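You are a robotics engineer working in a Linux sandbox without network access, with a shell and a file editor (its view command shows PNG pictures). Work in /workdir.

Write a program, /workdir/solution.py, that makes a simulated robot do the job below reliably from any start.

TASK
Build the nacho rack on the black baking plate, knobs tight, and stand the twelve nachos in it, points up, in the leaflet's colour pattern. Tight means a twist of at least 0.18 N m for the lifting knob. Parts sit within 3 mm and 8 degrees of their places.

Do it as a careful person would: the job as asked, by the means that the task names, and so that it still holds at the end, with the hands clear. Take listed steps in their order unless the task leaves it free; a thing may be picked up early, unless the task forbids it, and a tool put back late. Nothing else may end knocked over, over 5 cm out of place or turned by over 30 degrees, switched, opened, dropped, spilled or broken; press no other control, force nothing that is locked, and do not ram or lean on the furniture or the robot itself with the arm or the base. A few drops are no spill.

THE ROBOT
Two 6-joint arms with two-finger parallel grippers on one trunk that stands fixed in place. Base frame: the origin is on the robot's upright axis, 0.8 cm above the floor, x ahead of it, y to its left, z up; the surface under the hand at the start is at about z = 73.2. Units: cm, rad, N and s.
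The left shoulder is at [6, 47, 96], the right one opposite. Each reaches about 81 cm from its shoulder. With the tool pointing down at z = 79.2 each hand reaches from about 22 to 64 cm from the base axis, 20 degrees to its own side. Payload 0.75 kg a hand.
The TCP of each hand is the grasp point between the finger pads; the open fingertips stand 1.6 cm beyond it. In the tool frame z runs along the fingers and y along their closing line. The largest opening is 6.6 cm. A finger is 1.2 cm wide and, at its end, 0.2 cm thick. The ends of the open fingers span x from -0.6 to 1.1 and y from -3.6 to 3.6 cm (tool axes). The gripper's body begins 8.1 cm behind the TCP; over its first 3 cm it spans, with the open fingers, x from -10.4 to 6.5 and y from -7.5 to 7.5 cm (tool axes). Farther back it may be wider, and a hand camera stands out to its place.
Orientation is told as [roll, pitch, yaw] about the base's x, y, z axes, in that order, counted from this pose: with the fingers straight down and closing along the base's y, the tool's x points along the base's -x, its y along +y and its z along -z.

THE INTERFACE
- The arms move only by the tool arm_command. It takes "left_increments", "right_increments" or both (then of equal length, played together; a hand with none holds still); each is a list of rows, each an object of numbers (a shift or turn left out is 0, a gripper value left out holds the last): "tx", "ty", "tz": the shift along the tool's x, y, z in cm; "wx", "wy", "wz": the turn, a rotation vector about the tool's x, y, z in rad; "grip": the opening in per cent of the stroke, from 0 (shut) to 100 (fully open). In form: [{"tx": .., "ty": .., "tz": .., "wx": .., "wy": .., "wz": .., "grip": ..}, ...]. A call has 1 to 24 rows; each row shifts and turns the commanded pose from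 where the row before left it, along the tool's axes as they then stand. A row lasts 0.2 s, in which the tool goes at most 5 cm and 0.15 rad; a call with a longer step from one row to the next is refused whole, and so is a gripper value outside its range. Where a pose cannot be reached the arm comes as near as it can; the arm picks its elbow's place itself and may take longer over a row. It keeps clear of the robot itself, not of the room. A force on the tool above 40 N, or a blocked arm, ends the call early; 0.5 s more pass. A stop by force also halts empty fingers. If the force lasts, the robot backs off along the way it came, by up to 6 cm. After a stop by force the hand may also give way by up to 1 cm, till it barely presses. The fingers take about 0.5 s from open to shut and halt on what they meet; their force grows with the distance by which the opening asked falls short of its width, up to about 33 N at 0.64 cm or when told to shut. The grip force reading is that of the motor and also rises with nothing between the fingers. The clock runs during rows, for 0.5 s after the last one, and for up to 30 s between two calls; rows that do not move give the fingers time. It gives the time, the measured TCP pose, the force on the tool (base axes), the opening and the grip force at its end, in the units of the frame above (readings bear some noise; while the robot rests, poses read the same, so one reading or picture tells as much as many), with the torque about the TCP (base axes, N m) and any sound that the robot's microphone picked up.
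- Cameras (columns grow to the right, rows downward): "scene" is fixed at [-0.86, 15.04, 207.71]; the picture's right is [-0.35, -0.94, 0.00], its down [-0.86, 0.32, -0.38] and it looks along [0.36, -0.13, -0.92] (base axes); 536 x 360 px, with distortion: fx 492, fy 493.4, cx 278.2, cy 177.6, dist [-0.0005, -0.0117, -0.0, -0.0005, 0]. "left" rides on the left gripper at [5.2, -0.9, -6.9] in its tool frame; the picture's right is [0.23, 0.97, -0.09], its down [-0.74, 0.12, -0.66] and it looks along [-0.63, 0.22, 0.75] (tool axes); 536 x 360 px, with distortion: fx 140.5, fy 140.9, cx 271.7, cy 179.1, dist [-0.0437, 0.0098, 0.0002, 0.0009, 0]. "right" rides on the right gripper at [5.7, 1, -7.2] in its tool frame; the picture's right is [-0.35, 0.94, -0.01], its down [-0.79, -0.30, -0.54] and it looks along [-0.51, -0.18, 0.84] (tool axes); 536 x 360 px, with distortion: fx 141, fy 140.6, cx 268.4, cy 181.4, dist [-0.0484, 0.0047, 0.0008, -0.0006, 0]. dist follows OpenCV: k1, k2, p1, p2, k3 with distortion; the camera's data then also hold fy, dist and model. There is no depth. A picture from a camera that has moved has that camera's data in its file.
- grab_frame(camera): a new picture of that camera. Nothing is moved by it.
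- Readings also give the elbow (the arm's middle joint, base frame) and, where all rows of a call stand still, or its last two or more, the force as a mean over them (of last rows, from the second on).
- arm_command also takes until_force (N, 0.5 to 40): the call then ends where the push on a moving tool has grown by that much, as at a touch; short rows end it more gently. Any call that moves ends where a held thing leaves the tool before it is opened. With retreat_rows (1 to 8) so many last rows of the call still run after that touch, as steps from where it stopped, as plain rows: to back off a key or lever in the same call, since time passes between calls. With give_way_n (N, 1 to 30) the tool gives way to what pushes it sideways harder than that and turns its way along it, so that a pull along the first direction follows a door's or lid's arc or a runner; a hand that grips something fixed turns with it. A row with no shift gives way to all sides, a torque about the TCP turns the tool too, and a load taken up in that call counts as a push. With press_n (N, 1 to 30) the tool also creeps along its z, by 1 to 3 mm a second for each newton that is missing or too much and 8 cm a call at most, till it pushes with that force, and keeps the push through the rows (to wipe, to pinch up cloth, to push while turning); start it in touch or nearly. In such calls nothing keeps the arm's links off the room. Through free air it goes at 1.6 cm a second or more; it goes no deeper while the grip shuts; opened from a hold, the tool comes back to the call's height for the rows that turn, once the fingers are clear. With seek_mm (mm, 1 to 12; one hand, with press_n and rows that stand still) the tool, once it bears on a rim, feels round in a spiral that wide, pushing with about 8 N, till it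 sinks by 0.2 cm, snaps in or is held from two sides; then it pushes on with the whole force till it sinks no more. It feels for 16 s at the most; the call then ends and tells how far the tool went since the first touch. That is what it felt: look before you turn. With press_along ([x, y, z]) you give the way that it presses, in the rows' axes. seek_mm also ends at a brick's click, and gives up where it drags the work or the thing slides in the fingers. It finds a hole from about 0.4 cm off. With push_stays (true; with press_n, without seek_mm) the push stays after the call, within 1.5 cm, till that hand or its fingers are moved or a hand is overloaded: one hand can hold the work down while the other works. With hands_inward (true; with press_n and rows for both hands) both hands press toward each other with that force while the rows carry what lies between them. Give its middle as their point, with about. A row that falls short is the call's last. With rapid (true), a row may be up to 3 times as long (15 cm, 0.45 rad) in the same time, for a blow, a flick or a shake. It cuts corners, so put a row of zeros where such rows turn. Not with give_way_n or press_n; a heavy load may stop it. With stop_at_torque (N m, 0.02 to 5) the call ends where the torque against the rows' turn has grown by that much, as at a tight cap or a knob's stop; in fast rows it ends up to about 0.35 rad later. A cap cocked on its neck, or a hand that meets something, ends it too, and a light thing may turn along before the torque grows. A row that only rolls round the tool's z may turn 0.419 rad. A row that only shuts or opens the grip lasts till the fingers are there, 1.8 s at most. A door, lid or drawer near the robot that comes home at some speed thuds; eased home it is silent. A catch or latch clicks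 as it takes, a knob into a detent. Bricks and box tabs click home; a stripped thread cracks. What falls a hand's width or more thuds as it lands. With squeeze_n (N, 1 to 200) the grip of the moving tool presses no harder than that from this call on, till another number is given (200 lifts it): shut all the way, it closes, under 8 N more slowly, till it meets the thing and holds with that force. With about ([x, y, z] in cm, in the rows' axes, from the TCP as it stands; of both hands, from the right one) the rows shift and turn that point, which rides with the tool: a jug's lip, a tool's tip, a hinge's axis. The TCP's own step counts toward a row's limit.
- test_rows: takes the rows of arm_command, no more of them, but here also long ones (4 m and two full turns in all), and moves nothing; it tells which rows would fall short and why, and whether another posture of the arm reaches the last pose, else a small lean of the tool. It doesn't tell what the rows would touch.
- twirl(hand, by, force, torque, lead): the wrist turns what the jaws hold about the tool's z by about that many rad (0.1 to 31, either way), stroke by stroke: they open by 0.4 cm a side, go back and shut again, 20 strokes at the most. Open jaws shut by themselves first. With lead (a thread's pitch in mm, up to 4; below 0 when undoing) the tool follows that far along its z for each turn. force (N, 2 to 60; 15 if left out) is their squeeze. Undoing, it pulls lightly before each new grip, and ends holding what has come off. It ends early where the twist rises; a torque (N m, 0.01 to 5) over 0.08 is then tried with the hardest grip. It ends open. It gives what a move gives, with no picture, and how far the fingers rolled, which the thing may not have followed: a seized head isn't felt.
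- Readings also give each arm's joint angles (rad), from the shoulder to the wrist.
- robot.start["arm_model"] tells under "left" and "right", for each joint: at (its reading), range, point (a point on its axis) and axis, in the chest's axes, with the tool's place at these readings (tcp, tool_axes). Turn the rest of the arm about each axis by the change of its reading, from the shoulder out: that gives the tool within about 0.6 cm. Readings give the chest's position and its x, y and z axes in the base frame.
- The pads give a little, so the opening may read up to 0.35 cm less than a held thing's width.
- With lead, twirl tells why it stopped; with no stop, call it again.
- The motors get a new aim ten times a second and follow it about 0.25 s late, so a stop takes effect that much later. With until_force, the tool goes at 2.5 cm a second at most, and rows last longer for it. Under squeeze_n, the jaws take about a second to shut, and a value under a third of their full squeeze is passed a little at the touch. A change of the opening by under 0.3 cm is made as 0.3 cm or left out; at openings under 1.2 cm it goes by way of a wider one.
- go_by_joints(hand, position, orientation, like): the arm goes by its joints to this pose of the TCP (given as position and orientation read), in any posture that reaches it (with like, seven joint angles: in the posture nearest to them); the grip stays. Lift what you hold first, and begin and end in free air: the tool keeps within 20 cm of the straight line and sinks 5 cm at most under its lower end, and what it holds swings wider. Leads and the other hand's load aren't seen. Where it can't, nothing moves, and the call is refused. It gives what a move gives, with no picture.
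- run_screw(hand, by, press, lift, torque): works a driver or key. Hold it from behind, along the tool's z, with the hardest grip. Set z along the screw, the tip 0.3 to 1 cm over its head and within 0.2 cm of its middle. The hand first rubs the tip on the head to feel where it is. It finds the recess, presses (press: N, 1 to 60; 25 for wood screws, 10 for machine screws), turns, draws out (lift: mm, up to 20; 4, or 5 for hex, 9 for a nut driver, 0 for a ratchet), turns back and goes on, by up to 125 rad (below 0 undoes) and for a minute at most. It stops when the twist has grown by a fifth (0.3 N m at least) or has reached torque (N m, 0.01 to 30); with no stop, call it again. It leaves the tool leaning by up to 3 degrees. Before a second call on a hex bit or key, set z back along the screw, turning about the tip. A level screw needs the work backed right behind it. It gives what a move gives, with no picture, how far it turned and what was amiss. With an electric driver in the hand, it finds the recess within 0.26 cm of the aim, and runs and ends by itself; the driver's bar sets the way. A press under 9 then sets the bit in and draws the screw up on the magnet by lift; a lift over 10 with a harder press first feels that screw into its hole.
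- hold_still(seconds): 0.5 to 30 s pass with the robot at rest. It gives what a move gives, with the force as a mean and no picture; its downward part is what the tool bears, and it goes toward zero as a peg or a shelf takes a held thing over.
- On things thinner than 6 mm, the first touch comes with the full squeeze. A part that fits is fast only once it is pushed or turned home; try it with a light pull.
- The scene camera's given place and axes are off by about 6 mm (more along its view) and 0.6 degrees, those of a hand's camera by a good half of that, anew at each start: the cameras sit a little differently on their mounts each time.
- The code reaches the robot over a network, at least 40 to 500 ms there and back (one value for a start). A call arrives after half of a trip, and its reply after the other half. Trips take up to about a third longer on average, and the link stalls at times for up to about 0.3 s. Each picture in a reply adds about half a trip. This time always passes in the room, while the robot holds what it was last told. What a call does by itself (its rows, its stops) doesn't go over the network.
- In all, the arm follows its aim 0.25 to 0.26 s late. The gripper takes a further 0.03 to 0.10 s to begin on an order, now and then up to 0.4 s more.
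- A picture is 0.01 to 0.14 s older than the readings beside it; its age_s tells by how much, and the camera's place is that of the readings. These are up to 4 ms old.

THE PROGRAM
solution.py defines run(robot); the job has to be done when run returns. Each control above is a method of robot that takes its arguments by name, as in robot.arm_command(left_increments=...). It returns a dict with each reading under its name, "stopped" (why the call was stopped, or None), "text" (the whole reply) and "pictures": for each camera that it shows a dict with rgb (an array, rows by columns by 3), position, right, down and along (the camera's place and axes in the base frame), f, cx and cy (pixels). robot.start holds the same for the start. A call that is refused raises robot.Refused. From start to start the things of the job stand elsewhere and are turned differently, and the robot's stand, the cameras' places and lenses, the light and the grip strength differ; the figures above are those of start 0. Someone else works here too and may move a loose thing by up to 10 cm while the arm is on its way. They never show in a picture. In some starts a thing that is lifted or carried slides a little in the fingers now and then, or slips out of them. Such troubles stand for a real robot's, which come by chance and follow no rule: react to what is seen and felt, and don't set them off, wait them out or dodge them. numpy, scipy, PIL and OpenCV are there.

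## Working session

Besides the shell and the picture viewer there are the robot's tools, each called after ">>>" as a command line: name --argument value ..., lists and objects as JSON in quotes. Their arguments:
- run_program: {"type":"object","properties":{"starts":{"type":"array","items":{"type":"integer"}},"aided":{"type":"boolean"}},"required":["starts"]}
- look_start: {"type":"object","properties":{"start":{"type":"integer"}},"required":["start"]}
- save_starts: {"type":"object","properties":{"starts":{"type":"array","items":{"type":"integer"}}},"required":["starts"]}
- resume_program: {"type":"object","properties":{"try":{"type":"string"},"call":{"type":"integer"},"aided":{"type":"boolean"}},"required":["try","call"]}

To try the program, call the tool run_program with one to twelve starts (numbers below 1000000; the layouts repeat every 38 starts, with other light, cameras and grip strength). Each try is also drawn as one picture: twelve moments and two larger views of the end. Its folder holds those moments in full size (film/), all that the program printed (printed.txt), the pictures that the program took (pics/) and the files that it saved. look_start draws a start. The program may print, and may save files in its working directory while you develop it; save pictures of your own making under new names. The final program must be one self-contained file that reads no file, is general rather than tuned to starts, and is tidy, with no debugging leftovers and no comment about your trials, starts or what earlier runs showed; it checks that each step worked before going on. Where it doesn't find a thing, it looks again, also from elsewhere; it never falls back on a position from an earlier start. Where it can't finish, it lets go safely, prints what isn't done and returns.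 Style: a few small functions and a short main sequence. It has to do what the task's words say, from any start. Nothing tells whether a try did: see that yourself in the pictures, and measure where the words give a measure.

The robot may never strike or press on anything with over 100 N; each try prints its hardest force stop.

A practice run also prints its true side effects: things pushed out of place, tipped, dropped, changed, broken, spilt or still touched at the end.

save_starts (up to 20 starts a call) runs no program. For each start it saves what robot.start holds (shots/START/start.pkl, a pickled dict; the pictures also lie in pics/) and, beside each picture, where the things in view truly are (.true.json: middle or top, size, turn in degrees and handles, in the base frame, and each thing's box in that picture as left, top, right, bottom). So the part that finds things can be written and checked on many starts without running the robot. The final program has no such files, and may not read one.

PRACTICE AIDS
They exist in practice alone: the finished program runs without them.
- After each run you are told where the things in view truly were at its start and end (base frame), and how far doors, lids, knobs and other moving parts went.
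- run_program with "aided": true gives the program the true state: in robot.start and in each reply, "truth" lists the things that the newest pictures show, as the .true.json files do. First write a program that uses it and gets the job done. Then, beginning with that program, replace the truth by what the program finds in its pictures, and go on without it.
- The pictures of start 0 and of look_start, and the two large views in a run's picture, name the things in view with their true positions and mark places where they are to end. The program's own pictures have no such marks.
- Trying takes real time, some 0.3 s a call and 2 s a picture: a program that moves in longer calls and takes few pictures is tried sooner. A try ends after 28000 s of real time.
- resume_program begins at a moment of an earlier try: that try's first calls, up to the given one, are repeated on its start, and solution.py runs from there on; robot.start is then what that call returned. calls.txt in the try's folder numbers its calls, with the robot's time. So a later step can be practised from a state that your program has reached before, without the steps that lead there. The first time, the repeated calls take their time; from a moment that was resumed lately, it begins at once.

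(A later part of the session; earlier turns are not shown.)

```bash
cd /workdir && cat src/g_find.py src/h_survey.py
```

```text
# ---------------------------------------------------------------- finding things

CELL = 0.3
CELLS = np.stack(np.meshgrid(np.arange(12, 90, CELL), np.arange(-52, 58, CELL), [0], indexing="ij"), -1)[:, :, 0]


def balance(world, views):
    """Sets each camera's gains so that the table has its usual green."""
    for arm in world.arms:
        colours = []
        for view in (view for view in views if view.arm is arm):
            view.enter()
            pixels = view.pixels(grid(range(30, 62), range(-36, 46), [world.level]))
            colours.append(view.sample(pixels[None])[0, view.shows(pixels, view.cover(arm.fingers))])
        colours = np.vstack(colours) / arm.gain + 1
        colours = colours[colours[:, 1] > 30]
        green = colours[:, 1] / colours[:, 0] + 0.3 * np.minimum(colours[:, 1] / colours[:, 2], 1.4)
        low, high = np.percentile(green, (60, 92))
        arm.gain = np.float32((0.78, 1.0, 0.8) / np.median(colours[(green >= low) & (green <= high)], axis=0))


def top_map(world, views, colour, height):
    """How like a colour the cells at a height over the table look, as a mean over the views that show them."""
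    points, total, weights = apply(world.table.pose @ shift(z=height), CELLS), 0, 0.03
    for view in views:
        view.enter()
        pixels, sight = view.pixels(points), view.pose[:3, 3] - points
        shown = view.shows(pixels, view.cover(view.arm.fingers + world.things, points[0, 0, 2] - 0.2))
        weight = shown * (sight[..., 2] * 25 / (sight ** 2).sum(-1)) ** 2
        total, weights = total + weight * likeness(view.hues(pixels), colour), weights + weight
    return np.float32(total / weights)


def candidates(maps, allowed, shape, size, rest, sweep):
    """Poses on the table, best first, at which maps of some heights are high within a shape and low around it."""
    reach = int(norm(apply(rest, shape.corners)[:, :2], axis=1).max() * size / CELL) + 6
    patch = grid(*[np.arange(-reach, reach + 1) * CELL / size] * 2, [0]).reshape(2 * reach + 1, -1, 3)
    yaws = np.arange(-sweep, sweep + 0.01, 35 / shape.radius) * DEG
    scores = np.zeros((len(yaws),) + CELLS.shape[:2], np.float32)
    for (height, cells), (score, yaw) in itertools.product(maps.items(), zip(scores, yaws)):
        outside = shape.distance(apply(inv(turn(z=yaw) @ rest), patch + (0, 0, height)))
        inner, outer = outside < 0.1, abs(outside - 0.9) < 0.45
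        score += cv2.filter2D(cells, -1, (inner / inner.sum() - outer / outer.sum()) / len(maps))
    best, yaws = scores.max(0) * allowed, yaws[scores.argmax(0)]
    while best.max() > 0.15:
        cell = np.unravel_index(best.argmax(), best.shape)
        pose = shift(*CELLS[cell]) @ turn(z=yaws[cell]) @ rest
        yield pose
        best[(shape.distance(apply(inv(pose), CELLS)) < 1) & (norm(CELLS - CELLS[cell], axis=-1) < 4)] = 0


def map_table(world, views):
    """Notes the table's outline. Whatever is neither bare table nor a known thing counts as a steep hill."""
    bare = top_map(world, views, TABLE_COLOUR, 0) > 0.3
    for thing in world.things:
        bare |= thing.distance(apply(world.table.pose, CELLS + (0, 0, 0.5))) < 1.5
    bare = cv2.morphologyEx(np.uint8(bare), cv2.MORPH_OPEN, np.ones((7, 7)))
    hull = cv2.convexHull(cv2.findNonZero(bare)) if bare.any() else np.zeros((1, 2), np.int32)
    bare = cv2.morphologyEx(bare, cv2.MORPH_CLOSE, np.ones((5, 5)))
    world.surface = cv2.fillConvexPoly(np.zeros_like(bare), hull, 1)
    unknown = (1 - bare) & (world.surface | (CELLS[..., 0] > 55) & (CELLS[..., 1] > -30))
    world.hills = (cv2.distanceTransform(unknown, cv2.DIST_L2, 3) * CELL * 2).clip(0, 30)
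    world.hills[CELLS[..., 0] < 19] = 0
    world.hills[CELLS[..., 0] < 16] = PLATFORM[1] - world.level


def confirm(world, views, thing):
    """Matches a thing in all views, and gives it up as lost unless they bear it out."""
    saved = world.save()
    views = sorted(views, key=lambda view: norm(view.pose[:3, 3] - thing.middle))
    for view in views:
        view.matches.pop(thing, None)
    for view in views * 2:
        world.see(view, [thing])
    matches = [view.matches[thing] for view in views if thing in view.matches]
    weights = np.array([match.count * match.share for match in matches])
    quality = weights @ [match.quality for match in matches] / (weights.sum() + 3)
    trace("  confirm", thing.shape.name, thing.pose[:3, 3], quality, weights.sum())
    if quality < 0.62 or not any(match.sound for match in matches):
        world.restore(saved)
        thing.lose()


def find(world, views, shape, rest=np.eye(4), heights=None, colour=None, sweep=90, lean=0):
    """Looks on the table for the lost things of a shape."""
    if not world.lost(shape):
        return
    tries, wide = 3 * len(world.lost(shape)) + 5, 0.25 + shape.radius / 25
    heights = heights or [shape.bodies[0][:, 2].max()]
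    maps = {height: top_map(world, views, colour or COLOURS[shape], height * world.scale) for height in heights}
    poses = (pose for pose in candidates(maps, world.surface, shape, world.scale, rest, sweep)
             if all(other.distance(apply(world.table.pose @ pose, shape.middle)) > 0.1 for other in world.things))
    for pose in itertools.islice(poses, tries):
        for thing in world.lost(shape)[:1]:
            thing.put(world.table, pose, (wide, wide, 0, lean * DEG, 0, (2 + 25 / shape.radius) * DEG))
            confirm(world, views, thing)


def face_hues(world, views, nacho):
    """The colour of a nacho's face against that of its board, as a weighted median over the views."""
    rows = [np.zeros((4, 1)) + [[0], [0], [0], [0.02]]]
    for view in views:
        view.enter()
        sight = apply(inv(nacho.pose), view.pose[:3, 3])
        points = apply(nacho.pose, np.array([(-0.7, 0, 1.8), (0.7, 0, 1.8), (0, 0, 2), (0, 0, 2.4)]) * nacho.size)
        wood = apply(nacho.parent.pose, grid([0], (-4, -2, 0, 2, 4), [1.5]) * nacho.size)
        wood = wood[view.within(view.pixels(wood)) & ~world.screen(view, nacho.parent)(wood)]
        if len(wood):
            shown = view.within(view.pixels(points)) & ~world.screen(view, nacho)(points, 1.2)
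            hues = np.squeeze(view.hues(view.pixels(points)[None])) - np.median(view.hues(view.pixels(wood)[None]), axis=2)
            rows.append(np.vstack([hues, shown * (25 * sight[1] / (sight @ sight)) ** 2]))
    *hues, weights = np.hstack(rows)
    return [np.sort(hue)[np.searchsorted(np.cumsum(weights[np.argsort(hue)]), weights.sum() / 2)] for hue in hues]


def find_slotted_nachos(world, views, board):
    """Shares the lost nachos out among a board's slots by their colours; slots may stay empty."""
    lost = world.lost(*NACHOS)
    probes = [Node(world, board, world.sized(slot), np.zeros(6), NACHOS[0]) for slot in BOARD_SLOTS]
    world.nodes += probes
    hues = [face_hues(world, views, probe) for probe in probes]
    del world.nodes[-len(probes):]
    means, widths = zip(*[SLOT_COLOURS[nacho.shape] for nacho in lost], *[SLOT_COLOURS[None]] * len(probes))
    for slot, k in zip(*linear_sum_assignment(norm((np.array(hues)[:, None] - means) / widths, axis=2))):
        trace("  slot", np.array(hues[slot]), k < len(lost) and lost[k].shape.name)
        if k < len(lost):
            lost[k].fit(board, probes[slot].local)


# ---------------------------------------------------------------- the survey

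# Where the left hand looks from: x, y, height over the table, yaw and pitch. The right hand mirrors it.
LOOKOUTS = ((36, 40, 19, 0, 10), (58, 36, 22, 0, 30), (54, 36, 20, -85, 10), (51, 21, 21, -10, 25),
            (47, 9, 21, -60, 20), (40, 10, 20, -10, 15), (29, 12, 20, 0, 0), (30, 27, 21, 0, 0))
MORE_LOOKOUTS = ((44, 45, 16, -30, 10), (50, 30, 16, -130, 0), (44, 16, 16, -120, 10), (32, 6, 16, -130, 15),
                 (28, 22, 16, -90, 0), (32, 38, 16, -140, 10))


def rest_pose(world, arm):
    return downward(34, 36 * arm.side, world.level + 22, -60 * arm.side)


def look_round(world, lookouts):
    views = []
    for arm in world.arms:
        for x, y, height, yaw, pitch in lookouts:
            arm.move(downward(x, y * arm.side, world.level + height, yaw * arm.side, pitch))
            views.append(world.shoot(arm))
        arm.move(rest_pose(world, arm))
    return views


def recheck(world, views):
    """Gives up as lost whatever is no longer where it was. Nachos in slots are always looked for anew."""
    for thing in world.things:
        if thing.shape in NACHOS and thing.parent.shape in (BOARD, PLATE):
            thing.lose()
        elif thing.found and not (thing.fitted or thing.held):
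            thing.loosen(world.play(thing) / 4)
            confirm(world, views, thing)


def find_racked_nachos(world, views):
    """Tries the lost nachos in the rack's slots, first in those that are meant for their colour."""
    meant = [pair for step in steps(world) for pair in step if pair[0] in NACHOS]
    for shape, place in meant + [(shape, place) for other, place in meant for shape in NACHOS if shape is not other]:
        if world.lost(shape) and not place.sitter(*NACHOS):
            nacho = world.lost(shape)[0]
            nacho.put(world.plate, place.seat, IN_SLOT)
            confirm(world, views, nacho)
            if nacho.found:
                trace("  racked", step_of(inv(place.pose) @ nacho.pose))
            if nacho.found and place.miss(nacho) < 0.7:
                nacho.fit(world.plate, place.seat)


def find_all(world, views):
    stances = [(arm.reading, arm.width) for arm in world.arms]
    balance(world, views)
    recheck(world, views)
    map_table(world, views)
    find(world, views, PLATE, rest=turn(z=-90 * DEG), colour=world.plate.parts and RACK_COLOUR)
    for shape in (BOARD, RAIL, BAR):
        find(world, views, shape)
    find(world, views, KNOB, heights=[2.3], sweep=0)
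    for board in world.all(BOARD):
        find_slotted_nachos(world, views, board)
    if world.plate.found and world.plate.parts:
        find_racked_nachos(world, views)
    for shape in NACHOS:
        find(world, views, shape, heights=[1.9, 2.8], lean=4)
    for view in views:
        world.see(view)
    map_table(world, views)
    for arm, stance in zip(world.arms, stances):
        arm.stand(*stance)
    trace("FOUND", [len(world.all(shape)) for shape in COUNTS], world.scale)


def survey(world):
    """Looks over the whole table, and once more from elsewhere if anything is missing."""
    views = look_round(world, LOOKOUTS)
    find_all(world, views)
    if world.lost(*COUNTS):
        find_all(world, views + look_round(world, MORE_LOOKOUTS))
```

```bash
cd /workdir && cat src/i_plan.py src/m_task.py
```

```text
# ---------------------------------------------------------------- planning

REACH, HOVER, RELAY_COST = 59.9, 4.0, 3
Way = collections.namedtuple("Way", "cost thing arm grasp place")
NO_WAY = Way(np.inf, None, None, None, None)
cost_of = operator.itemgetter(0)


class Place:
    """Where a thing is to sit on a parent, and how far it is guided on its way down."""

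    def __init__(self, parent, local, depth=0.0):
        self.parent, self.local, self.depth = parent, local, depth

    @property
    def seat(self):
        return self.parent.world.sized(self.local) if self.parent.shape else self.local

    @property
    def pose(self):
        return self.parent.pose @ self.seat

    def turns(self, shape):
        """The same place, in each of the ways round that are alike for a shape."""
        angles = np.arange(0, 360, 30 if shape is KNOB else 180) * DEG
        return [Place(self.parent, self.local @ turn(z=angle), self.depth) for angle in angles]

    def miss(self, thing):
        """How far any corner of a thing is from where it belongs."""
        corners = np.array([(0, 0, 0), (0, 0, KNOB_TOP)]) if thing.shape is KNOB else thing.shape.corners
        return min(norm(apply(place.pose, corners) - apply(thing.pose, corners), axis=1).max()
                   for place in self.turns(thing.shape)[:2])

    def sitter(self, *shapes):
        return next((thing for thing in self.parent.world.all(*shapes) if thing.fitted and self.miss(thing) < 1), None)


def grasp_at(x, y, low, yaw, pitch, lean=0):
    """A pose of the tool with its pads at a spot and its fingertips down to a height; a lean tips its closing line."""
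    pose = downward(0, 0, 0, 0, pitch) @ shift(x=-0.27 * (pitch != 0), z=-1.0)
    pose = shift(z=-apply(pose, FINGERS[1].bodies[0])[:, 2].min()) @ pose
    return shift(x, y, low) @ turn(z=yaw * DEG) @ turn(x=lean * DEG) @ pose


def grasps(shape):
    """The ways to hold a shape, as pairs of a cost and a pose of the tool."""
    spots, bites = [0], [(0, 1.7, 0), (1.8, 2.3, 0)]  # A bite is a cost, the fingertips' height and a lean.
    if shape is KNOB:
        bites = [(0, 1.4, 0)]
    elif shape is RAIL:
        spots, bites = (-3, 0, 3, -6, -9, 6), [(0, 0.5, 0)] + [(abs(lean) / 6, 0.8, lean) for lean in (10, -10, 19, -19, 26, -26)]
    elif shape is BAR:
        spots, bites = (-2.5, 0, 2.5, -5.5, 5.5), [(0, 0.2, 0), (4, 0.42, 10), (4, 0.42, -10)]
    pitches, yaws = (0, -10, 10, -20, 20, -30, 30, 40, 50), range(0, 360, 30 if shape is KNOB else 180)
    return sorted(((cost + (pitch / 30) ** 2 + (max(abs(x + 1.5), 1.5) / 4) ** 2, turn(z=yaw * DEG) @ grasp_at(x, 0, low, 0, pitch, lean))
                   for x, (cost, low, lean), pitch, yaw in itertools.product(spots, bites, pitches, yaws)), key=cost_of)


def suits(grasp, shape, place):
    """Parts go into their places only from a square grip, and a knob only from the tool's axis."""
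    on_axis = grasp[2, 2] < -0.997 and norm(grasp[:2, 3]) < 0.3
    return not place.depth or abs(grasp[2, 1]) < 0.1 and (on_axis or shape is not KNOB)


def opening(thing):
    return {RAIL: 3.3, BAR: 3.3, KNOB: 4.4}.get(thing.shape, 1.5)


def cells_of(points):
    index = np.int32((points[..., :2] - CELLS[0, 0, :2]) / CELL + 0.5).clip(0, np.array(CELLS.shape[:2]) - 1)
    return index[..., 0], index[..., 1]


def relief(world, without=()):
    """The heights of all that stands on the table, a little widened."""
    heights = world.hills.copy()
    for thing in world.things:
        if not (thing.held or thing in without):
            points = thing.points
            np.maximum.at(heights, cells_of(points), points[:, 2] - world.level)
    return cv2.dilate(heights, np.ones((3, 3))) + world.level


def clearance(heights, points):
    return (points[:, 2] - heights[cells_of(points)]).min()


def hand_points(width):
    return np.vstack([HAND_ROOM] + [FINGERS[side].surface + (0, side * width / 2, 0) for side in (1, -1)])


def strain(arm, pose, heights, hand):
    """The cost of bringing a hand down to a pose; infinite where it is out of reach or something is in the way."""
    if norm(arm.wrist(pose)) > REACH + 1.5 or clearance(heights, apply(pose, hand)) < 0:
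        return np.inf
    angles = arm.angles_for(pose)
    told = arm.pose_of(angles)
    far = norm(arm.wrist(told) + (0, 0, 2))
    if far > REACH or far < 22 or angles[1] > 1.2 or angles[4] > 2.1 or abs(angles[5]) > 2.9:
        return np.inf
    if told[0, 3] < 40 and (apply(told, hand)[:, ::2] < PLATFORM).all(1).any():
        return np.inf
    return (max(far - 57, 0) / 3) ** 2 + 0.05 * angles[5] ** 2


def holds_at(world, thing, pose, heights):
    """The ways in which a thing could be taken at a pose, as cost, arm and grasp, best first."""
    hand, holds = hand_points(opening(thing)), []
    for arm in world.arms:
        ways = ((cost + strain(arm, pose @ grasp, heights, hand), arm, grasp) for cost, grasp in GRASPS[thing.shape])
        holds += itertools.islice((way for way in ways if way[0] < np.inf), 60)
    return sorted(holds, key=cost_of)


def holds_of(world, thing):
    held = [(0, arm, inv(thing.local)) for arm in world.arms if arm.load is thing]
    return held or holds_at(world, thing, thing.pose, relief(world, [thing]))


def best_way(thing, holds, place, heights):
    """The cheapest way to set a thing on a place with one of some holds."""
    best, hand = NO_WAY, hand_points(opening(thing))
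    turns = [(turned, turned.pose) for turned in place.turns(thing.shape)]
    for (cost, arm, grasp), (turned, pose) in itertools.product(holds, turns):
        if cost < best.cost and suits(grasp, thing.shape, place):
            best = min(best, Way(cost + strain(arm, pose @ grasp, heights, hand), thing, arm, grasp, turned), key=cost_of)
    return best


def free_spots(world, thing, kept_free):
    """Places on the table with room for a thing, the nearest to it and to the middle of the work first."""
    free = np.uint8((relief(world, [thing]) < world.level + 0.1) & world.surface & ~kept_free)
    room = cv2.distanceTransform(free, cv2.DIST_L2, 3) * CELL
    spots = grid(np.arange(24, 62, 2.0), np.arange(-44, 45, 2.0), [0])
    outline_points, found = np.vstack(thing.shape.skins)[::3] * thing.size, []
    for yaw in np.arange(0, 1 if thing.shape is KNOB else 180, 15) * DEG:
        least = room[cells_of(spots[:, None] + apply(turn(z=yaw), outline_points))].min(1)
        cost = norm(spots - thing.middle * (1, 1, 0), axis=1) / 2 + norm(spots - (36, 0, 0), axis=1) - 6 * least.clip(0, 4)
        found += [(cost[k], *spots[k], yaw) for k in np.flatnonzero(least > 1.5)]
    chosen = []
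    for _, *spot, yaw in sorted(found):
        if all(norm(place.local[:3, 3] - spot) > 5 for place in chosen):
            chosen.append(Place(world.table, shift(*spot) @ turn(z=yaw)))
            yield chosen[-1]


def free_slots(world):
    """The empty slots in the rack, from the near row on, and those in the boards."""
    places = [place for row in nacho_places(world)[::-1] for place in row]
    places += [Place(board, slot, 1.0) for board in world.all(BOARD) for slot in BOARD_SLOTS]
    return [place for place in places if not place.sitter(*NACHOS)]


def way_aside(world, thing, kept_free=np.False_):
    """The best way to lay a thing somewhere on the table from where it is easy to take again."""
    holds, heights, ways = holds_of(world, thing), relief(world, [thing]), [NO_WAY]
    for k, spot in enumerate(itertools.islice(free_spots(world, thing, kept_free), 20)):
        way = best_way(thing, holds, spot, heights)
        if way.cost + 0.2 * k < ways[-1].cost:
            again = [cost for cost, _, _ in holds_at(world, thing, shift(x=-0.7) @ spot.pose, heights)] + [9]
            ways.append(min(ways[-1], way._replace(cost=way.cost + 0.2 * k + 2 * again[0]), key=cost_of))
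    return ways[-1]


def way_to(world, thing, places, relayed):
    """The best way for a thing to one of some places, or else its first leg, to where the thing can be taken anew."""
    holds, heights = holds_of(world, thing), relief(world, [thing])
    best = min((best_way(thing, holds, place, heights) for place in places), key=cost_of)
    stops = free_slots(world) if thing.shape in NACHOS else free_spots(world, thing, np.False_)
    for stop in itertools.islice(stops, 24 if relayed and holds else 0):
        leg = best_way(thing, holds, stop, heights)
        cost = leg.cost + RELAY_COST * (1 + (stop.parent.shape is BOARD))
        if cost + 0.5 < best.cost:
            again = holds_at(world, thing, stop.pose, heights)
            cost += min(best_way(thing, again, place, heights).cost for place in places)
            best = min(best, leg._replace(cost=cost), key=cost_of)
    return best


GRASPS = {shape: grasps(shape) for shape in (RAIL, BAR, KNOB, *NACHOS)}


# ---------------------------------------------------------------- the job

ROUNDS = 6
RED, GREEN, YELLOW = NACHOS
# The leaflet's pattern, from the far row to the near one and from left to right.
PATTERN = ((RED, GREEN, YELLOW), (YELLOW, RED, GREEN), (GREEN, RED, YELLOW), (YELLOW, GREEN, RED))


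def nacho_places(world):
    return [[Place(world.plate, shift(x, y, PLATE_TOP + RAIL_TOP - SLOT_DEPTH), SLOT_DEPTH) for x in COLUMNS] for y in ROWS]


def steps(world):
    """The leaflet's steps, each as pairs of a shape and its place."""
    plate, rails, bars = world.plate, PLATE_TOP + RAIL_TOP, PLATE_TOP + RAIL_TOP + BAR_TOP
    pins = (LONG_PIN_TOP, SHORT_PIN_TOP, SHORT_PIN_TOP, LONG_PIN_TOP)
    yield [(RAIL, Place(plate, shift(0, y, PLATE_TOP), top - PLATE_TOP)) for y, top in zip(ROWS, pins)]
    yield [(BAR, Place(plate, shift(x, 0, rails) @ turn(z=90 * DEG), STUD_TOP - rails)) for x in (-END, END)]
    yield [(KNOB, Place(plate, shift(x, 0, bars), STUD_TOP - bars)) for x in (-END, END)]
    for colours, places in zip(PATTERN, nacho_places(world)):
        yield list(zip(colours, places))


def easiest_way(world, things, wanted):
    """The best way to bring one of some things to a place that wants its shape; relays are the second choice."""
    for relayed in (False, True):
        jobs = [(thing, [place for shape, place in wanted if shape is thing.shape]) for thing in things]
        best = min((way_to(world, thing, places, relayed) for thing, places in jobs if places), key=cost_of, default=NO_WAY)
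        if best.cost < RELAY_COST + 2:
            break
    return best


def fill(world, needs):
    """Brings a part to each empty place. What is in a hand goes first, and loose nachos go before boards are slid."""
    for _ in range(12):
        wanted = [(shape, place) for shape, place in needs if not place.sitter(shape)]
        if not wanted:
            return
        settled = [place.sitter(shape) for shape, place in needs]
        free = [thing for thing in world.things if thing not in settled]
        held = [thing for thing in free if thing.held]
        way = easiest_way(world, held or [thing for thing in free if thing.parent.shape is not BOARD], wanted)
        if way is NO_WAY and wanted[0][0] in NACHOS and not held:
            for board in world.all(BOARD):
                fetch_board(world, board)
            way = easiest_way(world, free, wanted)
        if way is NO_WAY:
            break
        carry(world, way)
    raise Trouble(f"no {wanted[0][0].name} can be brought to its place")


def build(world):
    if not world.plate.found:
        raise Trouble("the plate is not to be seen")
    fetch_plate(world)
    for needs in itertools.accumulate(steps(world)):
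        fill(world, needs)


def undone(world):
    """What is still to do, in words."""
    if not world.plate.found:
        return ["the plate is not to be seen"]
    gaps = [f"a {shape.name} is not in its place" for step in steps(world) for shape, place in step if not place.sitter(shape)]
    return gaps + ["a board is not back in its place" for _ in strayed_boards(world)]


def tidy(world):
    for board in strayed_boards(world):
        slide_board(world, board, world.homes[board])


def attempt(world, *actions):
    """Does some actions in turn, and tells whether they all worked."""
    try:
        for action in actions:
            action(world)
    except (Trouble, world.robot.Refused) as trouble:
        trace("TROUBLE", trouble)
        print("Trouble:", trouble)
        return False
    return True


def run(robot):
    world = World(robot)
    for _ in range(ROUNDS):
        if attempt(world, back_off, survey):
            if not undone(world):
                print("The rack is built and loaded.")
                return
            attempt(world, build, tidy)
    attempt(world, back_off, tidy)
    attempt(world, back_off)
    print("Not done:", "; ".join(undone(world)) or "the last check")
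```

```bash
cd /workdir && cat src/j_skills.py src/k_slide.py
```

```text
# ---------------------------------------------------------------- carrying things

# Upward forces, friction included, at which the hand counts as touching and as pressing.
LIGHT, FIRM = 5, 8
TIGHT = 0.35  # N m: the 0.18 that is asked, with room for the friction in the reading.


def hop(arm, goal):
    """Takes the tool to a pose, high enough for the hand and its load to pass over everything."""
    start, points, load = arm.tool.pose, hand_points(arm.width), arm.load
    if load:
        points = np.vstack([points, apply(inv(start), load.points)])
    heights = cv2.dilate(relief(arm.world), np.ones((11, 11))) + 2
    way = [start] + arm.line(arm.angles(start), arm.angles(goal), 2)
    top = max(goal[2, 3] + 2, *(pose[2, 3] - min(0, clearance(heights, apply(pose, points))) for pose in way))
    arm.move(*[shift(z=top - pose[2, 3]) @ pose for pose in (start, goal) if top > pose[2, 3] + 0.3], goal)


def close_in(arm, pose, goal, lever, tolerance, watched):
    """Brings a frame that rides with the tool down onto a goal in ever shorter steps; both are given by functions.

    Tells how far off to the side it ended, with a turn counted at the given lever.
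    """
    for count in range(16):
        if count in (0, 2):
            check_present(arm, *watched)
        above = pose()[2, 3] - goal()[2, 3]
        error = step_of(inv(pose()) @ shift(z=above) @ goal())
        off = np.hypot(error[0], abs(error[1]) + lever * abs(error[5]))
        trace("close", above, off, error, arm.force)
        if above < (0.12 if off < tolerance else -0.08):
            break
        before = arm.angles(arm.reading)
        sink(arm, pose(), 0.7 * error, max(np.clip(0.6 * above, 0.03, 0.4), above - 1.3), lever)
        if arm.force[2] > FIRM:
            break
        arm.anchor(before)
    return off


def sink(arm, pose, step, drop, lever):
    arm.nudge(pose, step - np.r_[drop * pose[2, :3], 0, 0, 0], np.array([50, 50, 33, 80, 80 + 5 * lever, 50 * lever]))


def check_present(arm, *things):
    """Looks, and objects if one of the things is plainly not where it was."""
    things = [thing for thing in things if thing.shape]
    view = arm.world.look(arm, *things)
    for thing in things:
        match = view.matches.get(thing)
        trace("  see", thing.shape.name, match and (match.count, match.share, match.quality, match.doubt))
        if match and match.count and match.share > 0.25 and match.quality < 0.3 and thing.shape not in NACHOS:
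            raise Trouble(f"the {thing.shape.name} is not where it was")


def grips(arm, thing):
    thickness = np.ptp(thing.shape.corners[:, 1]) * thing.size
    return max(0.05, thickness - 0.45) < arm.width < thickness + 0.5


def check_grip(arm, thing):
    if not grips(arm, thing):
        raise Trouble(f"the {thing.shape.name} is not in the {arm.name} hand")


def reach_for(arm, thing, grasp):
    """Brings the tool down to a pose on a thing."""
    hop(arm, shift(z=HOVER) @ thing.pose @ grasp)
    close_in(arm, lambda: arm.tool.pose @ inv(grasp), lambda: thing.pose, 2, 0.2, [thing, thing.parent])


def take(arm, thing, grasp):
    arm.grip(opening(thing))
    reach_for(arm, thing, grasp)
    arm.grip(0, squeeze_n=200)
    trace("grip", arm.width)
    check_grip(arm, thing)
    offset = step_of(inv(arm.tool.pose @ inv(grasp)) @ thing.pose)
    thing.put(arm.tool, inv(grasp) @ frame(offset * (1, 0, 1, 0, 1, 0)), IN_HAND)


def lower(arm, thing, place, lever):
    """Goes on down till the thing is home or bears on something, and tells whether it has gone in."""
    for _ in range(16):
        above = thing.pose[2, 3] - place.pose[2, 3]
        error = step_of(inv(thing.pose) @ shift(z=above) @ place.pose)
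        entered = above < place.depth * thing.size - 0.45
        trace("lower", above, error, arm.force)
        if above < 0.08 or arm.force[2] > (FIRM if entered else LIGHT):
            break
        sink(arm, thing.pose, 0.7 * error, min(above + 0.05, 0.5 if entered else 0.3), lever)
    return -0.35 < above < (0.75 if thing.shape is KNOB else 0.35) and abs(error[1]) < 0.5


def feel_in(arm):
    """Rubs the held thing round on the rim of its place till it sinks in."""
    down = (-arm.tool.pose[2, :3]).tolist()
    reply = arm.send([{}] * 3, press_n=6, seek_mm=4, press_along=down)
    arm.command = arm.reading
    trace("seek", reply["stopped"], arm.force)


def set_down(arm, thing, place):
    """Lowers the held thing onto a place, and lifts it for a new try where it does not go in."""
    lever = 0.5 if thing.shape is KNOB else max(2, thing.shape.radius - 1)
    watched = [thing, place.parent] if place.depth else []
    entry = shift(z=place.depth * thing.size + 0.2)
    hop(arm, shift(z=2) @ entry @ place.pose @ inv(thing.local))
    for _ in range(6):
        check_grip(arm, thing)
        off = close_in(arm, lambda: thing.pose, lambda: entry @ place.pose, lever, 0.08 if place.depth else 1, watched)
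        if not suits(inv(thing.local), thing.shape, place):
            raise Trouble(f"the {thing.shape.name} has shifted in the hand")
        if off < 0.2 or not place.depth:
            if lower(arm, thing, place, lever) or not place.depth:
                return
            feel_in(arm)
            check_present(arm, *watched)
            if lower(arm, thing, place, lever):
                return
        arm.move(*[shift(z=height) @ entry @ place.pose @ inv(thing.local) for height in (3, 1.6)], pace=1.0)
    raise Trouble(f"the {thing.shape.name} does not go into its place")


def twist(arm):
    """Twists a seated knob bit by bit, and tells whether it has come to stand well over the twist that is asked."""
    arm.grip(0, squeeze_n=200)
    for count in range(25):
        if arm.rolled > 2.95 or arm.roll(0.05, 0.03, rests=2) or count > 5 and arm.moment[2] < 0.1:
            break
        trace("twist", "%.3f" % arm.rolled, arm.moment, arm.force, arm.width)
        if arm.moment[2] > TIGHT:
            return True
    return False


def tighten(arm, knob, place):
    """Runs the held knob down its stud stroke by stroke, with a grip that slips before the thread can strip."""
    height = norm(knob.local[:3, 3])
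    for stroke in range(14):
        arm.grip(0, squeeze_n=14)
        stopped = arm.roll(2.6 - arm.rolled, 0.4, ahead=0.08, stop_at_torque=0.1)
        trace("stroke", bool(stopped), arm.rolled, arm.moment, arm.force, arm.width, step_of(inv(place.pose) @ arm.tool.pose)[:3])
        check_grip(arm, knob)
        if stopped and knob.pose[2, 3] < place.pose[2, 3] + 0.25 and twist(arm):
            return
        if stopped or not stroke:
            arm.ease()
        arm.grip(3.8)
        knob.put(place.parent, shift(z=0.2) @ place.seat, spread(0.02, 0.3, 0.3, 0))
        place.parent.loosen(PLAY_LYING / 50)
        arm.roll(-2.85 - arm.rolled, 0.41)
        check_present(arm, knob, place.parent)
        error = apply(knob.pose, (0, 0, height)) - arm.tool.pose[:3, 3]
        trace("knob", step_of(inv(place.pose) @ knob.pose), error)
        if norm(error) > 0.15:
            arm.world.drive({arm: [shift(*error) @ arm.command]})
    raise Trouble("a knob does not get tight")


def let_go(arm, thing, place):
    arm.ease()
    arm.grip(opening(thing))
    if place.depth:
        thing.put(place.parent, place.seat, IN_SLOT if thing.shape in NACHOS else spread(0.03, 0.03, 0.1, 0.2))
        place.parent.loosen(PLAY_LYING / 50)
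    else:
        lay_on_table(thing)
    thing.fitted = thing.shape in NACHOS and place.depth > 0
    arm.move(shift(z=HOVER) @ arm.tool.pose, pace=1.0)
    check_present(arm, thing, thing.parent)
    trace("left", place.miss(thing), step_of(inv(place.pose) @ thing.pose))
    if place.depth and place.miss(thing) < 0.25:
        thing.fit(place.parent, place.seat)


def lay_on_table(thing):
    pose = thing.pose
    thing.put(thing.world.table, shift(*pose[:2, 3]) @ turn(z=yaw_of(pose)), spread(0.25, 0, 0, 1.5))


def make_way(world, *working):
    for arm in world.arms:
        if arm not in working and norm(arm.tool.pose[:3, 3] - rest_pose(world, arm)[:3, 3]) > 5:
            hop(arm, rest_pose(world, arm))


def carry(world, way):
    _, thing, arm, grasp, place = way
    trace("CARRY", thing.shape.name, thing.pose[:3, 3], "to", place.pose[:3, 3], arm.name, way[0], grasp[:3, 3], grasp[:3, 2])
    make_way(world, arm)
    if not thing.held:
        take(arm, thing, grasp)
    if thing.shape is not KNOB or place.miss(thing) > 1:
        arm.move(shift(z=HOVER) @ arm.tool.pose, pace=1.0)
        set_down(arm, thing, place)
    if thing.shape is KNOB and place.depth:
        tighten(arm, thing, place)
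    let_go(arm, thing, place)


def back_off(world):
    """Frees the hands of whatever they do not carry, lifts them clear, and lays down any part of the rack."""
    for arm in world.arms:
        load = arm.load
        if load and not grips(arm, load):
            load.lose()
        elif load and load.shape is KNOB and world.plate.distance(load.pose[:3, 3]) < 0.1:
            load.put(world.plate, inv(world.plate.pose) @ load.pose, np.zeros(6))
        if not arm.load:
            arm.grip(arm.width + 1.2 * arm.squeezing)
        if arm.tool.pose[2, 3] < world.level + 12:
            arm.move(shift(z=6) @ arm.tool.pose, pace=1.0)
    for arm in world.arms:
        if arm.load and arm.load.shape not in NACHOS:
            lay_aside(world, arm.load)
    make_way(world)
    for arm in world.arms:
        if not arm.load:
            arm.grip(6.6)


def lay_aside(world, thing, kept_free=np.False_):
    way = way_aside(world, thing, kept_free)
    if way.cost < np.inf:
        carry(world, way)


# ---------------------------------------------------------------- bringing the plate and the boards within reach

def between(start, end, count):
    """Poses on the way between two that differ by a shift and a turn about the upright."""
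    way, angle = end[:3, 3] - start[:3, 3], yaw_of(end @ inv(start))
    return [shift(*(start[:3, 3] + share * way)) @ turn(z=share * angle) @ shift(*-start[:3, 3]) @ start
            for share in np.linspace(0, 1, count + 1)[1:]]


def swept(thing, goal, margin):
    """The cells that a thing passes over as it slides to a goal."""
    corners = thing.shape.bodies[0] * thing.size
    corners = corners + np.sign(corners) * (margin, margin, 0)
    cells = np.transpose(cells_of(np.vstack([apply(pose, corners) for pose in [thing.pose] + between(thing.pose, goal, 2)])))
    return cv2.fillConvexPoly(np.zeros(CELLS.shape[:2], np.uint8), cv2.convexHull(np.int32(cells[:, ::-1])), 1) > 0


def wrist_gaps(world, poses, lean):
    """For each arm and each of some upright poses: how far out the wrist is when the hand leans in their plane."""
    wrists = np.array(poses) @ [(WRIST * np.sin(lean), -WRIST * np.sin(lean)), (0, 0), (22, 22), (1, 1)]
    return np.array([norm(wrists[:, :3] - arm.shoulder[:, None], axis=1).min(1) for arm in world.arms])


def berths(world, thing, unreach, movable=()):
    """Poses to slide a thing to, best first: within reach, on the table, and with little in the way."""
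    room = cv2.distanceTransform(np.uint8(relief(world, [thing, *thing.parts, *movable]) < world.level + 0.1), cv2.DIST_L2, 3) * CELL
    inland = cv2.distanceTransform(world.surface, cv2.DIST_L2, 3) * CELL
    border, start, found = thing.shape.skins[0][::2] * thing.size, thing.pose, []
    loose = [(0.7, cells_of(other.points[::9])) for other in movable]
    loose += [(20, cells_of(nacho.points)) for nacho in world.all(*NACHOS) if nacho.parent is world.table]
    goals = [(shift(x, y) @ start @ turn(z=yaw * DEG), np.hypot(x, y) / 12 + abs(yaw) / 25)
             for x, y, yaw in grid(np.arange(-24, 7, 1.5), range(-16, 17, 2), range(-30, 31, 15))]
    for cost, goal in sorted(((cost + unreach(goal), goal) for goal, cost in goals), key=cost_of)[:500]:
        squeeze = [(1 - room[cells_of(apply(pose, border))]).clip(0) ** 2 for pose in between(start, goal, 6)]
        lane = swept(thing, goal, 1.2)
        cost += 0.15 * np.sum(squeeze) + 0.3 * (inland[cells_of(apply(goal, border))] < 0.5).sum()
        found.append((cost + sum(price * lane[cells].any() for price, cells in loose), goal))
    return [goal for _, goal in sorted(found, key=cost_of)]


def best_handle(arm, thing, goal, handles, heights, width):
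    """Of pairs of a cost and a pose on a thing, the one that is easiest for an arm all the way to a goal."""
    best, hand = (np.inf, None), hand_points(width)
    for cost, handle in handles:
        rolls = []
        for pose in (thing.pose, goal):
            if cost < best[0]:
                cost += strain(arm, pose @ handle, heights, hand)
                rolls.append(arm.angles(pose @ handle)[5])
        if cost < best[0] and np.ptp(rolls) < 2:
            best = cost, handle
    return best


def clear_lane(world, thing, goal):
    """Lays aside the small parts that a sliding thing would meet."""
    lane = swept(thing, goal, 1.2)
    for other in world.all(KNOB, BAR, RAIL):
        if other.parent is world.table and lane[cells_of(other.points)].any():
            lay_aside(world, other, lane)


def plate_handles(world, goal, width):
    """For each arm a pose on a post or knob, one at each end of the plate."""
    plate, choices = world.plate, []
    heights = relief(world, [plate] + [part for part in plate.parts if part.shape is KNOB])
    for arm, x in itertools.product(world.arms, (-END, END)):
        stacked = sum(part.shape in (BAR, KNOB) and part.local[0, 3] * x > 0 for part in plate.parts)
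        for y in [0] if stacked else (ROWS[0], 0, ROWS[3]):
            spot = np.multiply((x, y, 2.0 + 1.3 * stacked), plate.size)
            handles = [((pitch / 40) ** 2 + abs(y) / 10, grasp_at(*spot, yaw * arm.side - yaw_of(plate.pose) / DEG, pitch))
                       for pitch, yaw in grid((0, 20, 30, 40, 50), range(-90, -19, 15))]
            cost, handle = best_handle(arm, plate, goal, handles, heights, width)
            choices.append((cost - 0.1 * arm.side * apply(plate.pose, spot)[1], arm, x, handle))
    pairs = [(a[0] + b[0], {a[1]: a[3], b[1]: b[3]}) for a, b in itertools.combinations(choices, 2)
             if a[1] is not b[1] and a[2] != b[2]]
    cost, handles = min(pairs, key=cost_of)
    if cost == np.inf:
        raise Trouble("the plate is out of reach")
    return handles


def draw_plate(world, plate, goal):
    """Takes the plate with both hands and draws it over the table."""
    width = 4.2 if any(part.shape is KNOB for part in plate.parts) else 2.0
    handles = plate_handles(world, goal, width)
    for arm, handle in handles.items():
        arm.grip(width)
        reach_for(arm, plate, handle)
    for arm in handles:
        arm.grip(0, squeeze_n=200)
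        trace("post", arm.width)
        if arm.width < 0.2:
            raise Trouble(f"the {arm.name} hand has missed the plate's post")
    way = between(plate.pose, goal, 2)
    world.drive({arm: arm.route([pose @ handle for pose in way], 0.7) for arm, handle in handles.items()})
    trace("drawn", [(arm.force, step_of(inv(goal) @ arm.tool.pose @ inv(handle))) for arm, handle in handles.items()])
    spot = np.mean([(arm.tool.pose @ inv(handle))[:2, 3] for arm, handle in handles.items()], axis=0)
    plate.put(world.table, shift(*spot) @ turn(z=yaw_of(goal)), spread(0.5, 0, 0, 3))
    world.drive({arm: arm.route([arm.tool.pose], 1) for arm in handles})
    for arm in handles:
        arm.grip(width + 0.5)
    world.drive({arm: arm.route([shift(z=9) @ arm.tool.pose], 2) for arm in handles})
    for arm in handles:
        arm.grip(6.6)
        check_present(arm, plate)


def fetch_plate(world):
    """Brings the plate to where the hands reach all its slots."""
    plate = world.plate
    slots = np.array([place.seat for row in nacho_places(world) for place in row])

    def unreach(pose):
        gaps = wrist_gaps(world, pose @ slots, 30 * DEG)
        too_far, too_near = (gaps.min(0) - 56).clip(0).sum(), (28 - (pose @ slots)[:, 0, 3]).clip(0).sum()
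        return 0.25 * (gaps - 58).clip(0, 1.5).sum() + 2 * (too_far + too_near) + 3 * max(gaps.max(0).min() - 57, 0)

    goal = berths(world, plate, unreach, [thing for thing in world.all(RAIL, BAR, KNOB) if thing.parent is world.table])[0]
    trace("PLATE", plate.pose[:3, 3], goal[:3, 3], yaw_of(goal) / DEG, unreach(plate.pose), unreach(goal))
    if unreach(plate.pose) > unreach(goal) + 2.5:
        clear_lane(world, plate, goal)
        draw_plate(world, plate, goal)


def slide_board(world, board, goal):
    """Presses the fingertips on a board and slides it over the table."""
    here, there = relief(world), relief(world, [board, *board.parts])
    hand = hand_points(5.0)
    handles = [((pitch / 30) ** 2 + np.hypot(x, y) / 2, grasp_at(x, y, 1.5 * board.size + 0.2, yaw, pitch))
               for x, y, yaw, pitch in grid((-3, 0, 3), (-2, 0, 2), range(0, 360, 30), (0, 15, 30))]
    handles = sorted((pair for pair in handles if clearance(here, apply(board.pose @ pair[1], hand)) > 0), key=cost_of)
    (cost, handle), arm = min(((best_handle(arm, board, goal, handles, there, 5.0), arm) for arm in world.arms),
                              key=lambda choice: choice[0][0])
    if cost == np.inf:
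        raise Trouble("a board is out of reach")
    trace("BOARD", board.pose[:3, 3], goal[:3, 3], yaw_of(goal @ inv(board.pose)) / DEG, cost, handle[:3])
    make_way(world, arm)
    arm.grip(5.0)
    reach_for(arm, board, handle)
    press = dict(press_n=5, press_along=(-arm.tool.pose[2, :3]).tolist())
    lead = shift(*(goal - board.pose)[:2, 3] * 1.3 / max(1, norm((goal - board.pose)[:2, 3])))
    way = arm.route([pose @ handle for pose in between(board.pose, lead @ goal, 2)], 0.9)
    world.drive({arm: [arm.command] * 4 + way}, **press)
    trace("slid", arm.force, step_of(inv(goal) @ arm.tool.pose @ inv(handle)))
    board.put(world.table, inv(world.table.pose) @ arm.tool.pose @ inv(handle), np.zeros(6))
    lay_on_table(board)
    board.loosen(PLAY_LYING)
    arm.move(shift(z=9) @ arm.tool.pose, pace=1.5)
    check_present(arm, board)
    trace("board", step_of(inv(goal) @ board.pose))


def fetch_board(world, board):
    """Slides a board nearer if any of its nachos is out of reach."""
    slots = np.array([nacho.local for nacho in board.parts])

    def unreach(pose):
        return ((wrist_gaps(world, pose @ slots, 25 * DEG).min(0) - 57.5).clip(0) ** 2).sum()

    if len(slots) and wrist_gaps(world, board.pose @ slots, 25 * DEG).min(0).max() > 58.7:
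        goal = berths(world, board, unreach)[0]
        if unreach(goal) < unreach(board.pose) - 0.5:
            world.homes.setdefault(board, board.pose)
            slide_board(world, board, goal)


def strayed_boards(world):
    """The boards that are still away from where they stood, the last moved first."""
    return [board for board, home in list(world.homes.items())[::-1] if board.found
            and (norm((board.pose - home)[:2, 3]) > 3 or abs(np.sin(yaw_of(board.pose @ inv(home)))) > 0.33)]
```

```bash
cd /workdir && cat exp/x_main.py exp/dry.py exp/x_state.py exp/x_res.py exp/mkstate.py exp/rp.py exp/cmp.py; cat ed.py
```

```text
import pickle, time, traceback
np.set_printoptions(precision=2,suppress=True,linewidth=200)
class Spy:
    def __init__(s,r): s.r=r; s.start=r.start; s.Refused=r.Refused; s.log=[]; s.t=0; s.calls=0
    def __getattr__(s,name):
        def f(**kw):
            out=getattr(s.r,name)(**kw); s.t=out.get('time_s',s.t); rec=dict(out)
            if rec.get('pictures'): rec['pictures']={k:dict(p,rgb=cv2.imencode('.png',p['rgb'])[1]) for k,p in rec['pictures'].items()}
            s.log.append((name,kw,rec))
            if out.get('stopped') or 'sound' in out.get('text','').lower(): trace('!!',out.get('stopped'),[l for l in out['text'].split('\n') if 'sound' in l.lower()])
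            return out
        return f
LINES=[]; SPY=[None]
def fmt(a):
    if isinstance(a,(float,np.floating)): return '%.2f'%a
    if isinstance(a,(tuple,list)): return '('+' '.join(map(fmt,a))+')'
    if isinstance(a,np.ndarray) and a.shape==(6,): a=a*[1,1,1,1/DEG,1/DEG,1/DEG]
    if isinstance(a,np.ndarray): return '['+' '.join('%.2f'%x for x in a.ravel())+']'
    return str(a)
def trace(*a):
    s=SPY[0]; LINES.append('%d t%.0f '%((len(s.log),s.t) if s else (0,0))+' '.join(map(fmt,a)))
job=run
def run(robot):
    robot=SPY[0]=Spy(robot); t0=time.process_time()
    try: job(robot)
    except Exception as e: trace(traceback.format_exc()); print('EXC',repr(e)[:200])
    finally:
        print('calls',len(robot.log),'t %.0f cpu %.0f'%(robot.t,time.process_time()-t0))
        open('trace.txt','w').write('\n'.join(LINES)+'\n'); pickle.dump(dict(start=dict(robot.start),log=robot.log),open('log.pkl','wb'))
# dry run of the planner on stored layouts
import sys; sys.path[:0]=['/workdir/exp']
from replay import *
SHN={s.name:s for s in S.COLOURS}
def load(n):
    L=pickle.load(open(f'lay/{n}.pkl','rb')); W=S.World(R0(pickle.load(open('shots/0/start.pkl','rb')))); W.scale=L['scale']; W.table.local[2,3]=L['table']; W.surface,W.hills=L['surface'],L['hills']
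    for name,pose,par in L['things']:
        p=min(W.all(S.BOARD),key=lambda b:np.linalg.norm(b.middle-pose[:3,3])) if par else W.table
        x=W.lost(SHN[name])[0]; x.fit(p,np.linalg.inv(p.pose)@pose); x.fitted=bool(par)
    return W
OUT=[]
def carry(W,way):
    c,thing,arm,g,pl=way; thing.put(pl.parent,pl.seat,np.zeros(6)); thing.fitted=pl.depth>0
    OUT.append('%s%s%d%s'%(thing.shape.name[:2] if thing.shape not in S.NACHOS else thing.shape.name[0],arm.name[0].upper(),round(-np.degrees(np.arcsin(g[2,0]))),'/%d>t'%np.degrees(np.arcsin(g[2,1])) if abs(g[2,1])>.01 else '' if pl.parent.shape is S.PLATE else '>b' if pl.parent.shape else '>t'))
class Done(Exception): pass
def stop(*a,**k): raise Done
def wrap(f):
    def g(W,thing,goal):
        try: f(W,thing,goal)
        except Done: pass
        OUT.append('%s(%.0f,%.0f,%.0f)'%(thing.shape.name.upper(),*(goal-thing.pose)[:2,3],np.degrees(S.yaw_of(goal@np.linalg.inv(thing.pose))))); thing.put(W.table,np.linalg.inv(W.table.pose)@goal,np.zeros(6)); IM[-1].append(topview(W,1))
    return g
S.carry=carry; S.Arm.grip=stop; S.make_way=lambda *a:None; S.draw_plate=wrap(S.draw_plate); S.slide_board=wrap(S.slide_board); S.trace=lambda *a:None; IM=[]
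for n in map(int,sys.argv[1:]):
    W=load(n); OUT.clear(); t0=time.time(); IM.append([topview(W,1,str(n))])
    try: S.build(W); S.tidy(W)
    except S.Trouble as e: OUT.append('TROUBLE '+str(e))
    IM[-1].append(topview(W,1)); print(n,'%.0fs'%(time.time()-t0),len(OUT),' '.join(OUT),flush=True)
mont([im for r in IM for im in (r[0],r[1],r[max(len(r)-2,2) if len(r)>2 else 1])],'v/a.png',6,.7)
def export(W):
    N=W.nodes
    return dict(scale=W.scale,cov=W.covariance,maps=(W.surface,W.hills),arms=[{k:getattr(a,k) for k in('mount','gain','command','reading','width')} for a in W.arms],homes={N.index(b):h for b,h in getattr(W,'homes',{}).items()},
      nodes=[(n.shape and n.shape.name,N.index(n.parent) if n.parent else None,n.local,n.span,n.fitted) for n in N])
def restore(W,st):
    left=list(W.nodes); M=[]
    for name,*_ in st['nodes']: M.append(next(n for n in left if (n.shape and n.shape.name)==name)); left.remove(M[-1])
    for a,d in zip(W.arms,st['arms']): a.mount,a.gain,a.command=d['mount'],d['gain'],d['command']; a.stand(d['reading'],d['width'])
    for n,(name,par,local,span,fit) in zip(M,st['nodes']): n.local,n.parent,n.fitted=local,None if par is None else M[par],fit
    i=np.r_[tuple(n.span for n in M)+(-1,)]; j=np.r_[tuple(n[3] for n in st['nodes'])+(-1,)]
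    W.covariance[:]=0; W.covariance[np.ix_(i,i)]=st['cov'][np.ix_(j,j)]
    W.scale=st['scale']; W.surface,W.hills=st['maps']; W.homes={M[k]:h for k,h in st['homes'].items()}; return W
def imported(robot,st):
    robot.start=dict(robot.start,pictures={c:robot.grab_frame(camera=c)['pictures'][c] for c in('left','right')}); return restore(World(robot),st)
def job(robot):
    global twist
    W=imported(robot,STATE); N=[0]
    def tw(arm):
        N[0]+=1
        arm.ease(); arm.grip(3.8); arm.roll(-2-arm.rolled,.41)
        if N[0]==2:
            for tq in (0.25,0.25):
                r=W.call(robot.twirl,hand=arm.name,by=3,torque=tq,lead=1); arm.command=arm.reading
                trace('TWIRL',[l for l in r['text'].split('\n') if not l.startswith(('left_','right_','chest'))],arm.rolled)
        arm.grip(0,squeeze_n=200)
        for k in range(50 if N[0]==1 else 10):
            r=arm.send([{'wz':.03}]*(2 if k<25 else 4)+[{}]*2)
            trace("twist", "%.3f" % arm.rolled, arm.moment, arm.force, arm.width)
            if k%2==0: W.shoot(arm)
            if arm.rolled>2.9: break
        arm.command=arm.reading
        return True
    twist=tw
    for step in list(steps(W))[2:3]: fill(W,step)
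# mkstate.py RUN CALL -> /tmp/state.py (embedded world state for resume_program)
import sys,zlib,base64,pickle,sv
open('/tmp/state.py','w').write('import zlib,base64\nSTATE=pickle.loads(zlib.decompress(base64.b64decode(%r)))\n'%base64.b64encode(zlib.compress(pickle.dumps(sv.state(sys.argv[1],int(sys.argv[2]))))))
# deterministic replay of a logged run with the solution that made it (or SOL=file); overlays at given log indices (1-based as in trace)
import sys,os,pickle,importlib.util,numpy as np,cv2,time
sys.path[:0]=['/workdir','/workdir/exp']
from ov import draw,drawm
from mont import mont
class End(BaseException): pass
def dec(r):
    r=dict(r)
    if r.get('pictures'): r['pictures']={k:dict(p,rgb=cv2.imdecode(p['rgb'],1)) for k,p in r['pictures'].items()}
    return r
def load(run,sol=None):
    sp=importlib.util.spec_from_file_location('S',sol or os.environ.get('SOL') or f'runs/{run}/solution.py'); S=importlib.util.module_from_spec(sp); sp.loader.exec_module(S)
    return S,pickle.load(open(f'runs/{run}/log.pkl','rb'))
class Robot:
    class Refused(Exception): pass
    def __init__(s,D,end): s.start=D['start']; s.L=D['log']; s.log=[]; s.end=min(end,len(s.L)); s.t=0
    def __getattr__(s,name):
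        def f(**kw):
            i=len(s.log)
            if i>=s.end: raise End
            if s.L[i][0]!=name or kw.get('camera')!=s.L[i][1].get('camera'): print('diverged at',i,name,s.L[i][0]); raise End
            s.log.append(0); s.t=s.L[i][2].get('time_s',s.t); return dec(s.L[i][2])
        return f
def replay(S,D,end,hook):
    R=S.SPY[0]=Robot(D,end); look=S.World.look
    def lk(W,arm,*a,**k):
        v=look(W,arm,*a,**k); hook(len(R.log),W,v); return v
    S.World.look=lk
    try: S.job(R)
    except End: pass
    except S.Trouble as e: print('Trouble',e)
if __name__=='__main__':
    run=sys.argv[1]; idx=list(map(int,sys.argv[2:])); S,D=load(run); ims=[]; f=float(os.environ.get('F',1.5))
    idx=[next((j+1 for j in range(i-1,len(D['log'])) if D['log'][j][0]=='grab_frame'),0) for i in idx]
    def lab(im,i): cv2.putText(im,str(i),(3,18),0,.6,(0,255,255),2); ims.append(im)
    def hook(i,W,v):
        if i in idx: lab(drawm(S,v,f),i)
    if os.environ.get('RAW'):
        for i in idx: lab(cv2.resize(list(dec(D['log'][i-1][2])['pictures'].values())[0]['rgb'][...,::-1],None,fx=f,fy=f,interpolation=cv2.INTER_CUBIC),i)
    else: replay(S,D,max(idx),hook)
    if os.environ.get('CROP','1')=='1': ims=[im[:int(250*f),int(90*f):int(440*f)] for im in ims]
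    mont(ims,'v/a.png',int(os.environ.get('C',3)))
# estimate vs truth of the held thing, in the plate's frame
from rp import *
np.set_printoptions(precision=2,suppress=True,linewidth=200)
NM={'red nacho':'beetroot nacho','green nacho':'spinach nacho','yellow nacho':'corn nacho','rail':'slotted rail','bar':'clamp bar'}
S,D=load(sys.argv[1]); lo,hi=int(sys.argv[2]),int(sys.argv[3]); P=[None]
def hook(i,W,v):
    T=D['log'][i-1][2].get('truth') or []
    for t in T:
        if 'plate' in t['name']: P[0]=S.shift(*t['centre'][:2],t['foot_top_z'][0])@S.turn(z=t['yaw']*S.DEG)
    x=v.arm.load
    if x and i>=lo and x.shape.name in NM:
        c=[t for t in T if t['name']==NM[x.shape.name] and np.linalg.norm(t['centre']-x.middle)<3]; p=W.all(S.PLATE)[0].pose
        print(i,x.shape.name,'est',S.apply(np.linalg.inv(p),x.middle),'%.1f'%(S.yaw_of(np.linalg.inv(p)@x.pose)/S.DEG),'true',[(S.apply(np.linalg.inv(P[0]),t['centre']),round(t['yaw']-S.yaw_of(P[0])/S.DEG),t['size'],t['foot_top_z']) for t in c])
replay(S,D,hi,hook)
def sub(f,*pairs):
    f='/workdir/'+f; s=open(f).read()
    for a,b in zip(pairs[::2],pairs[1::2]):
        if a not in s: print('NOT FOUND in',f,':',a[:70]); continue
        s=s.replace(a,b)
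    open(f,'w').write(s)
def cut(f,a,b,new):
    """replace from a up to (not including) b; b=None: to the end"""
    f='/workdir/'+f; s=open(f).read(); i=s.index(a); j=len(s) if b is None else s.index(b,i+1)
    open(f,'w').write(s[:i]+new+s[j:])
```

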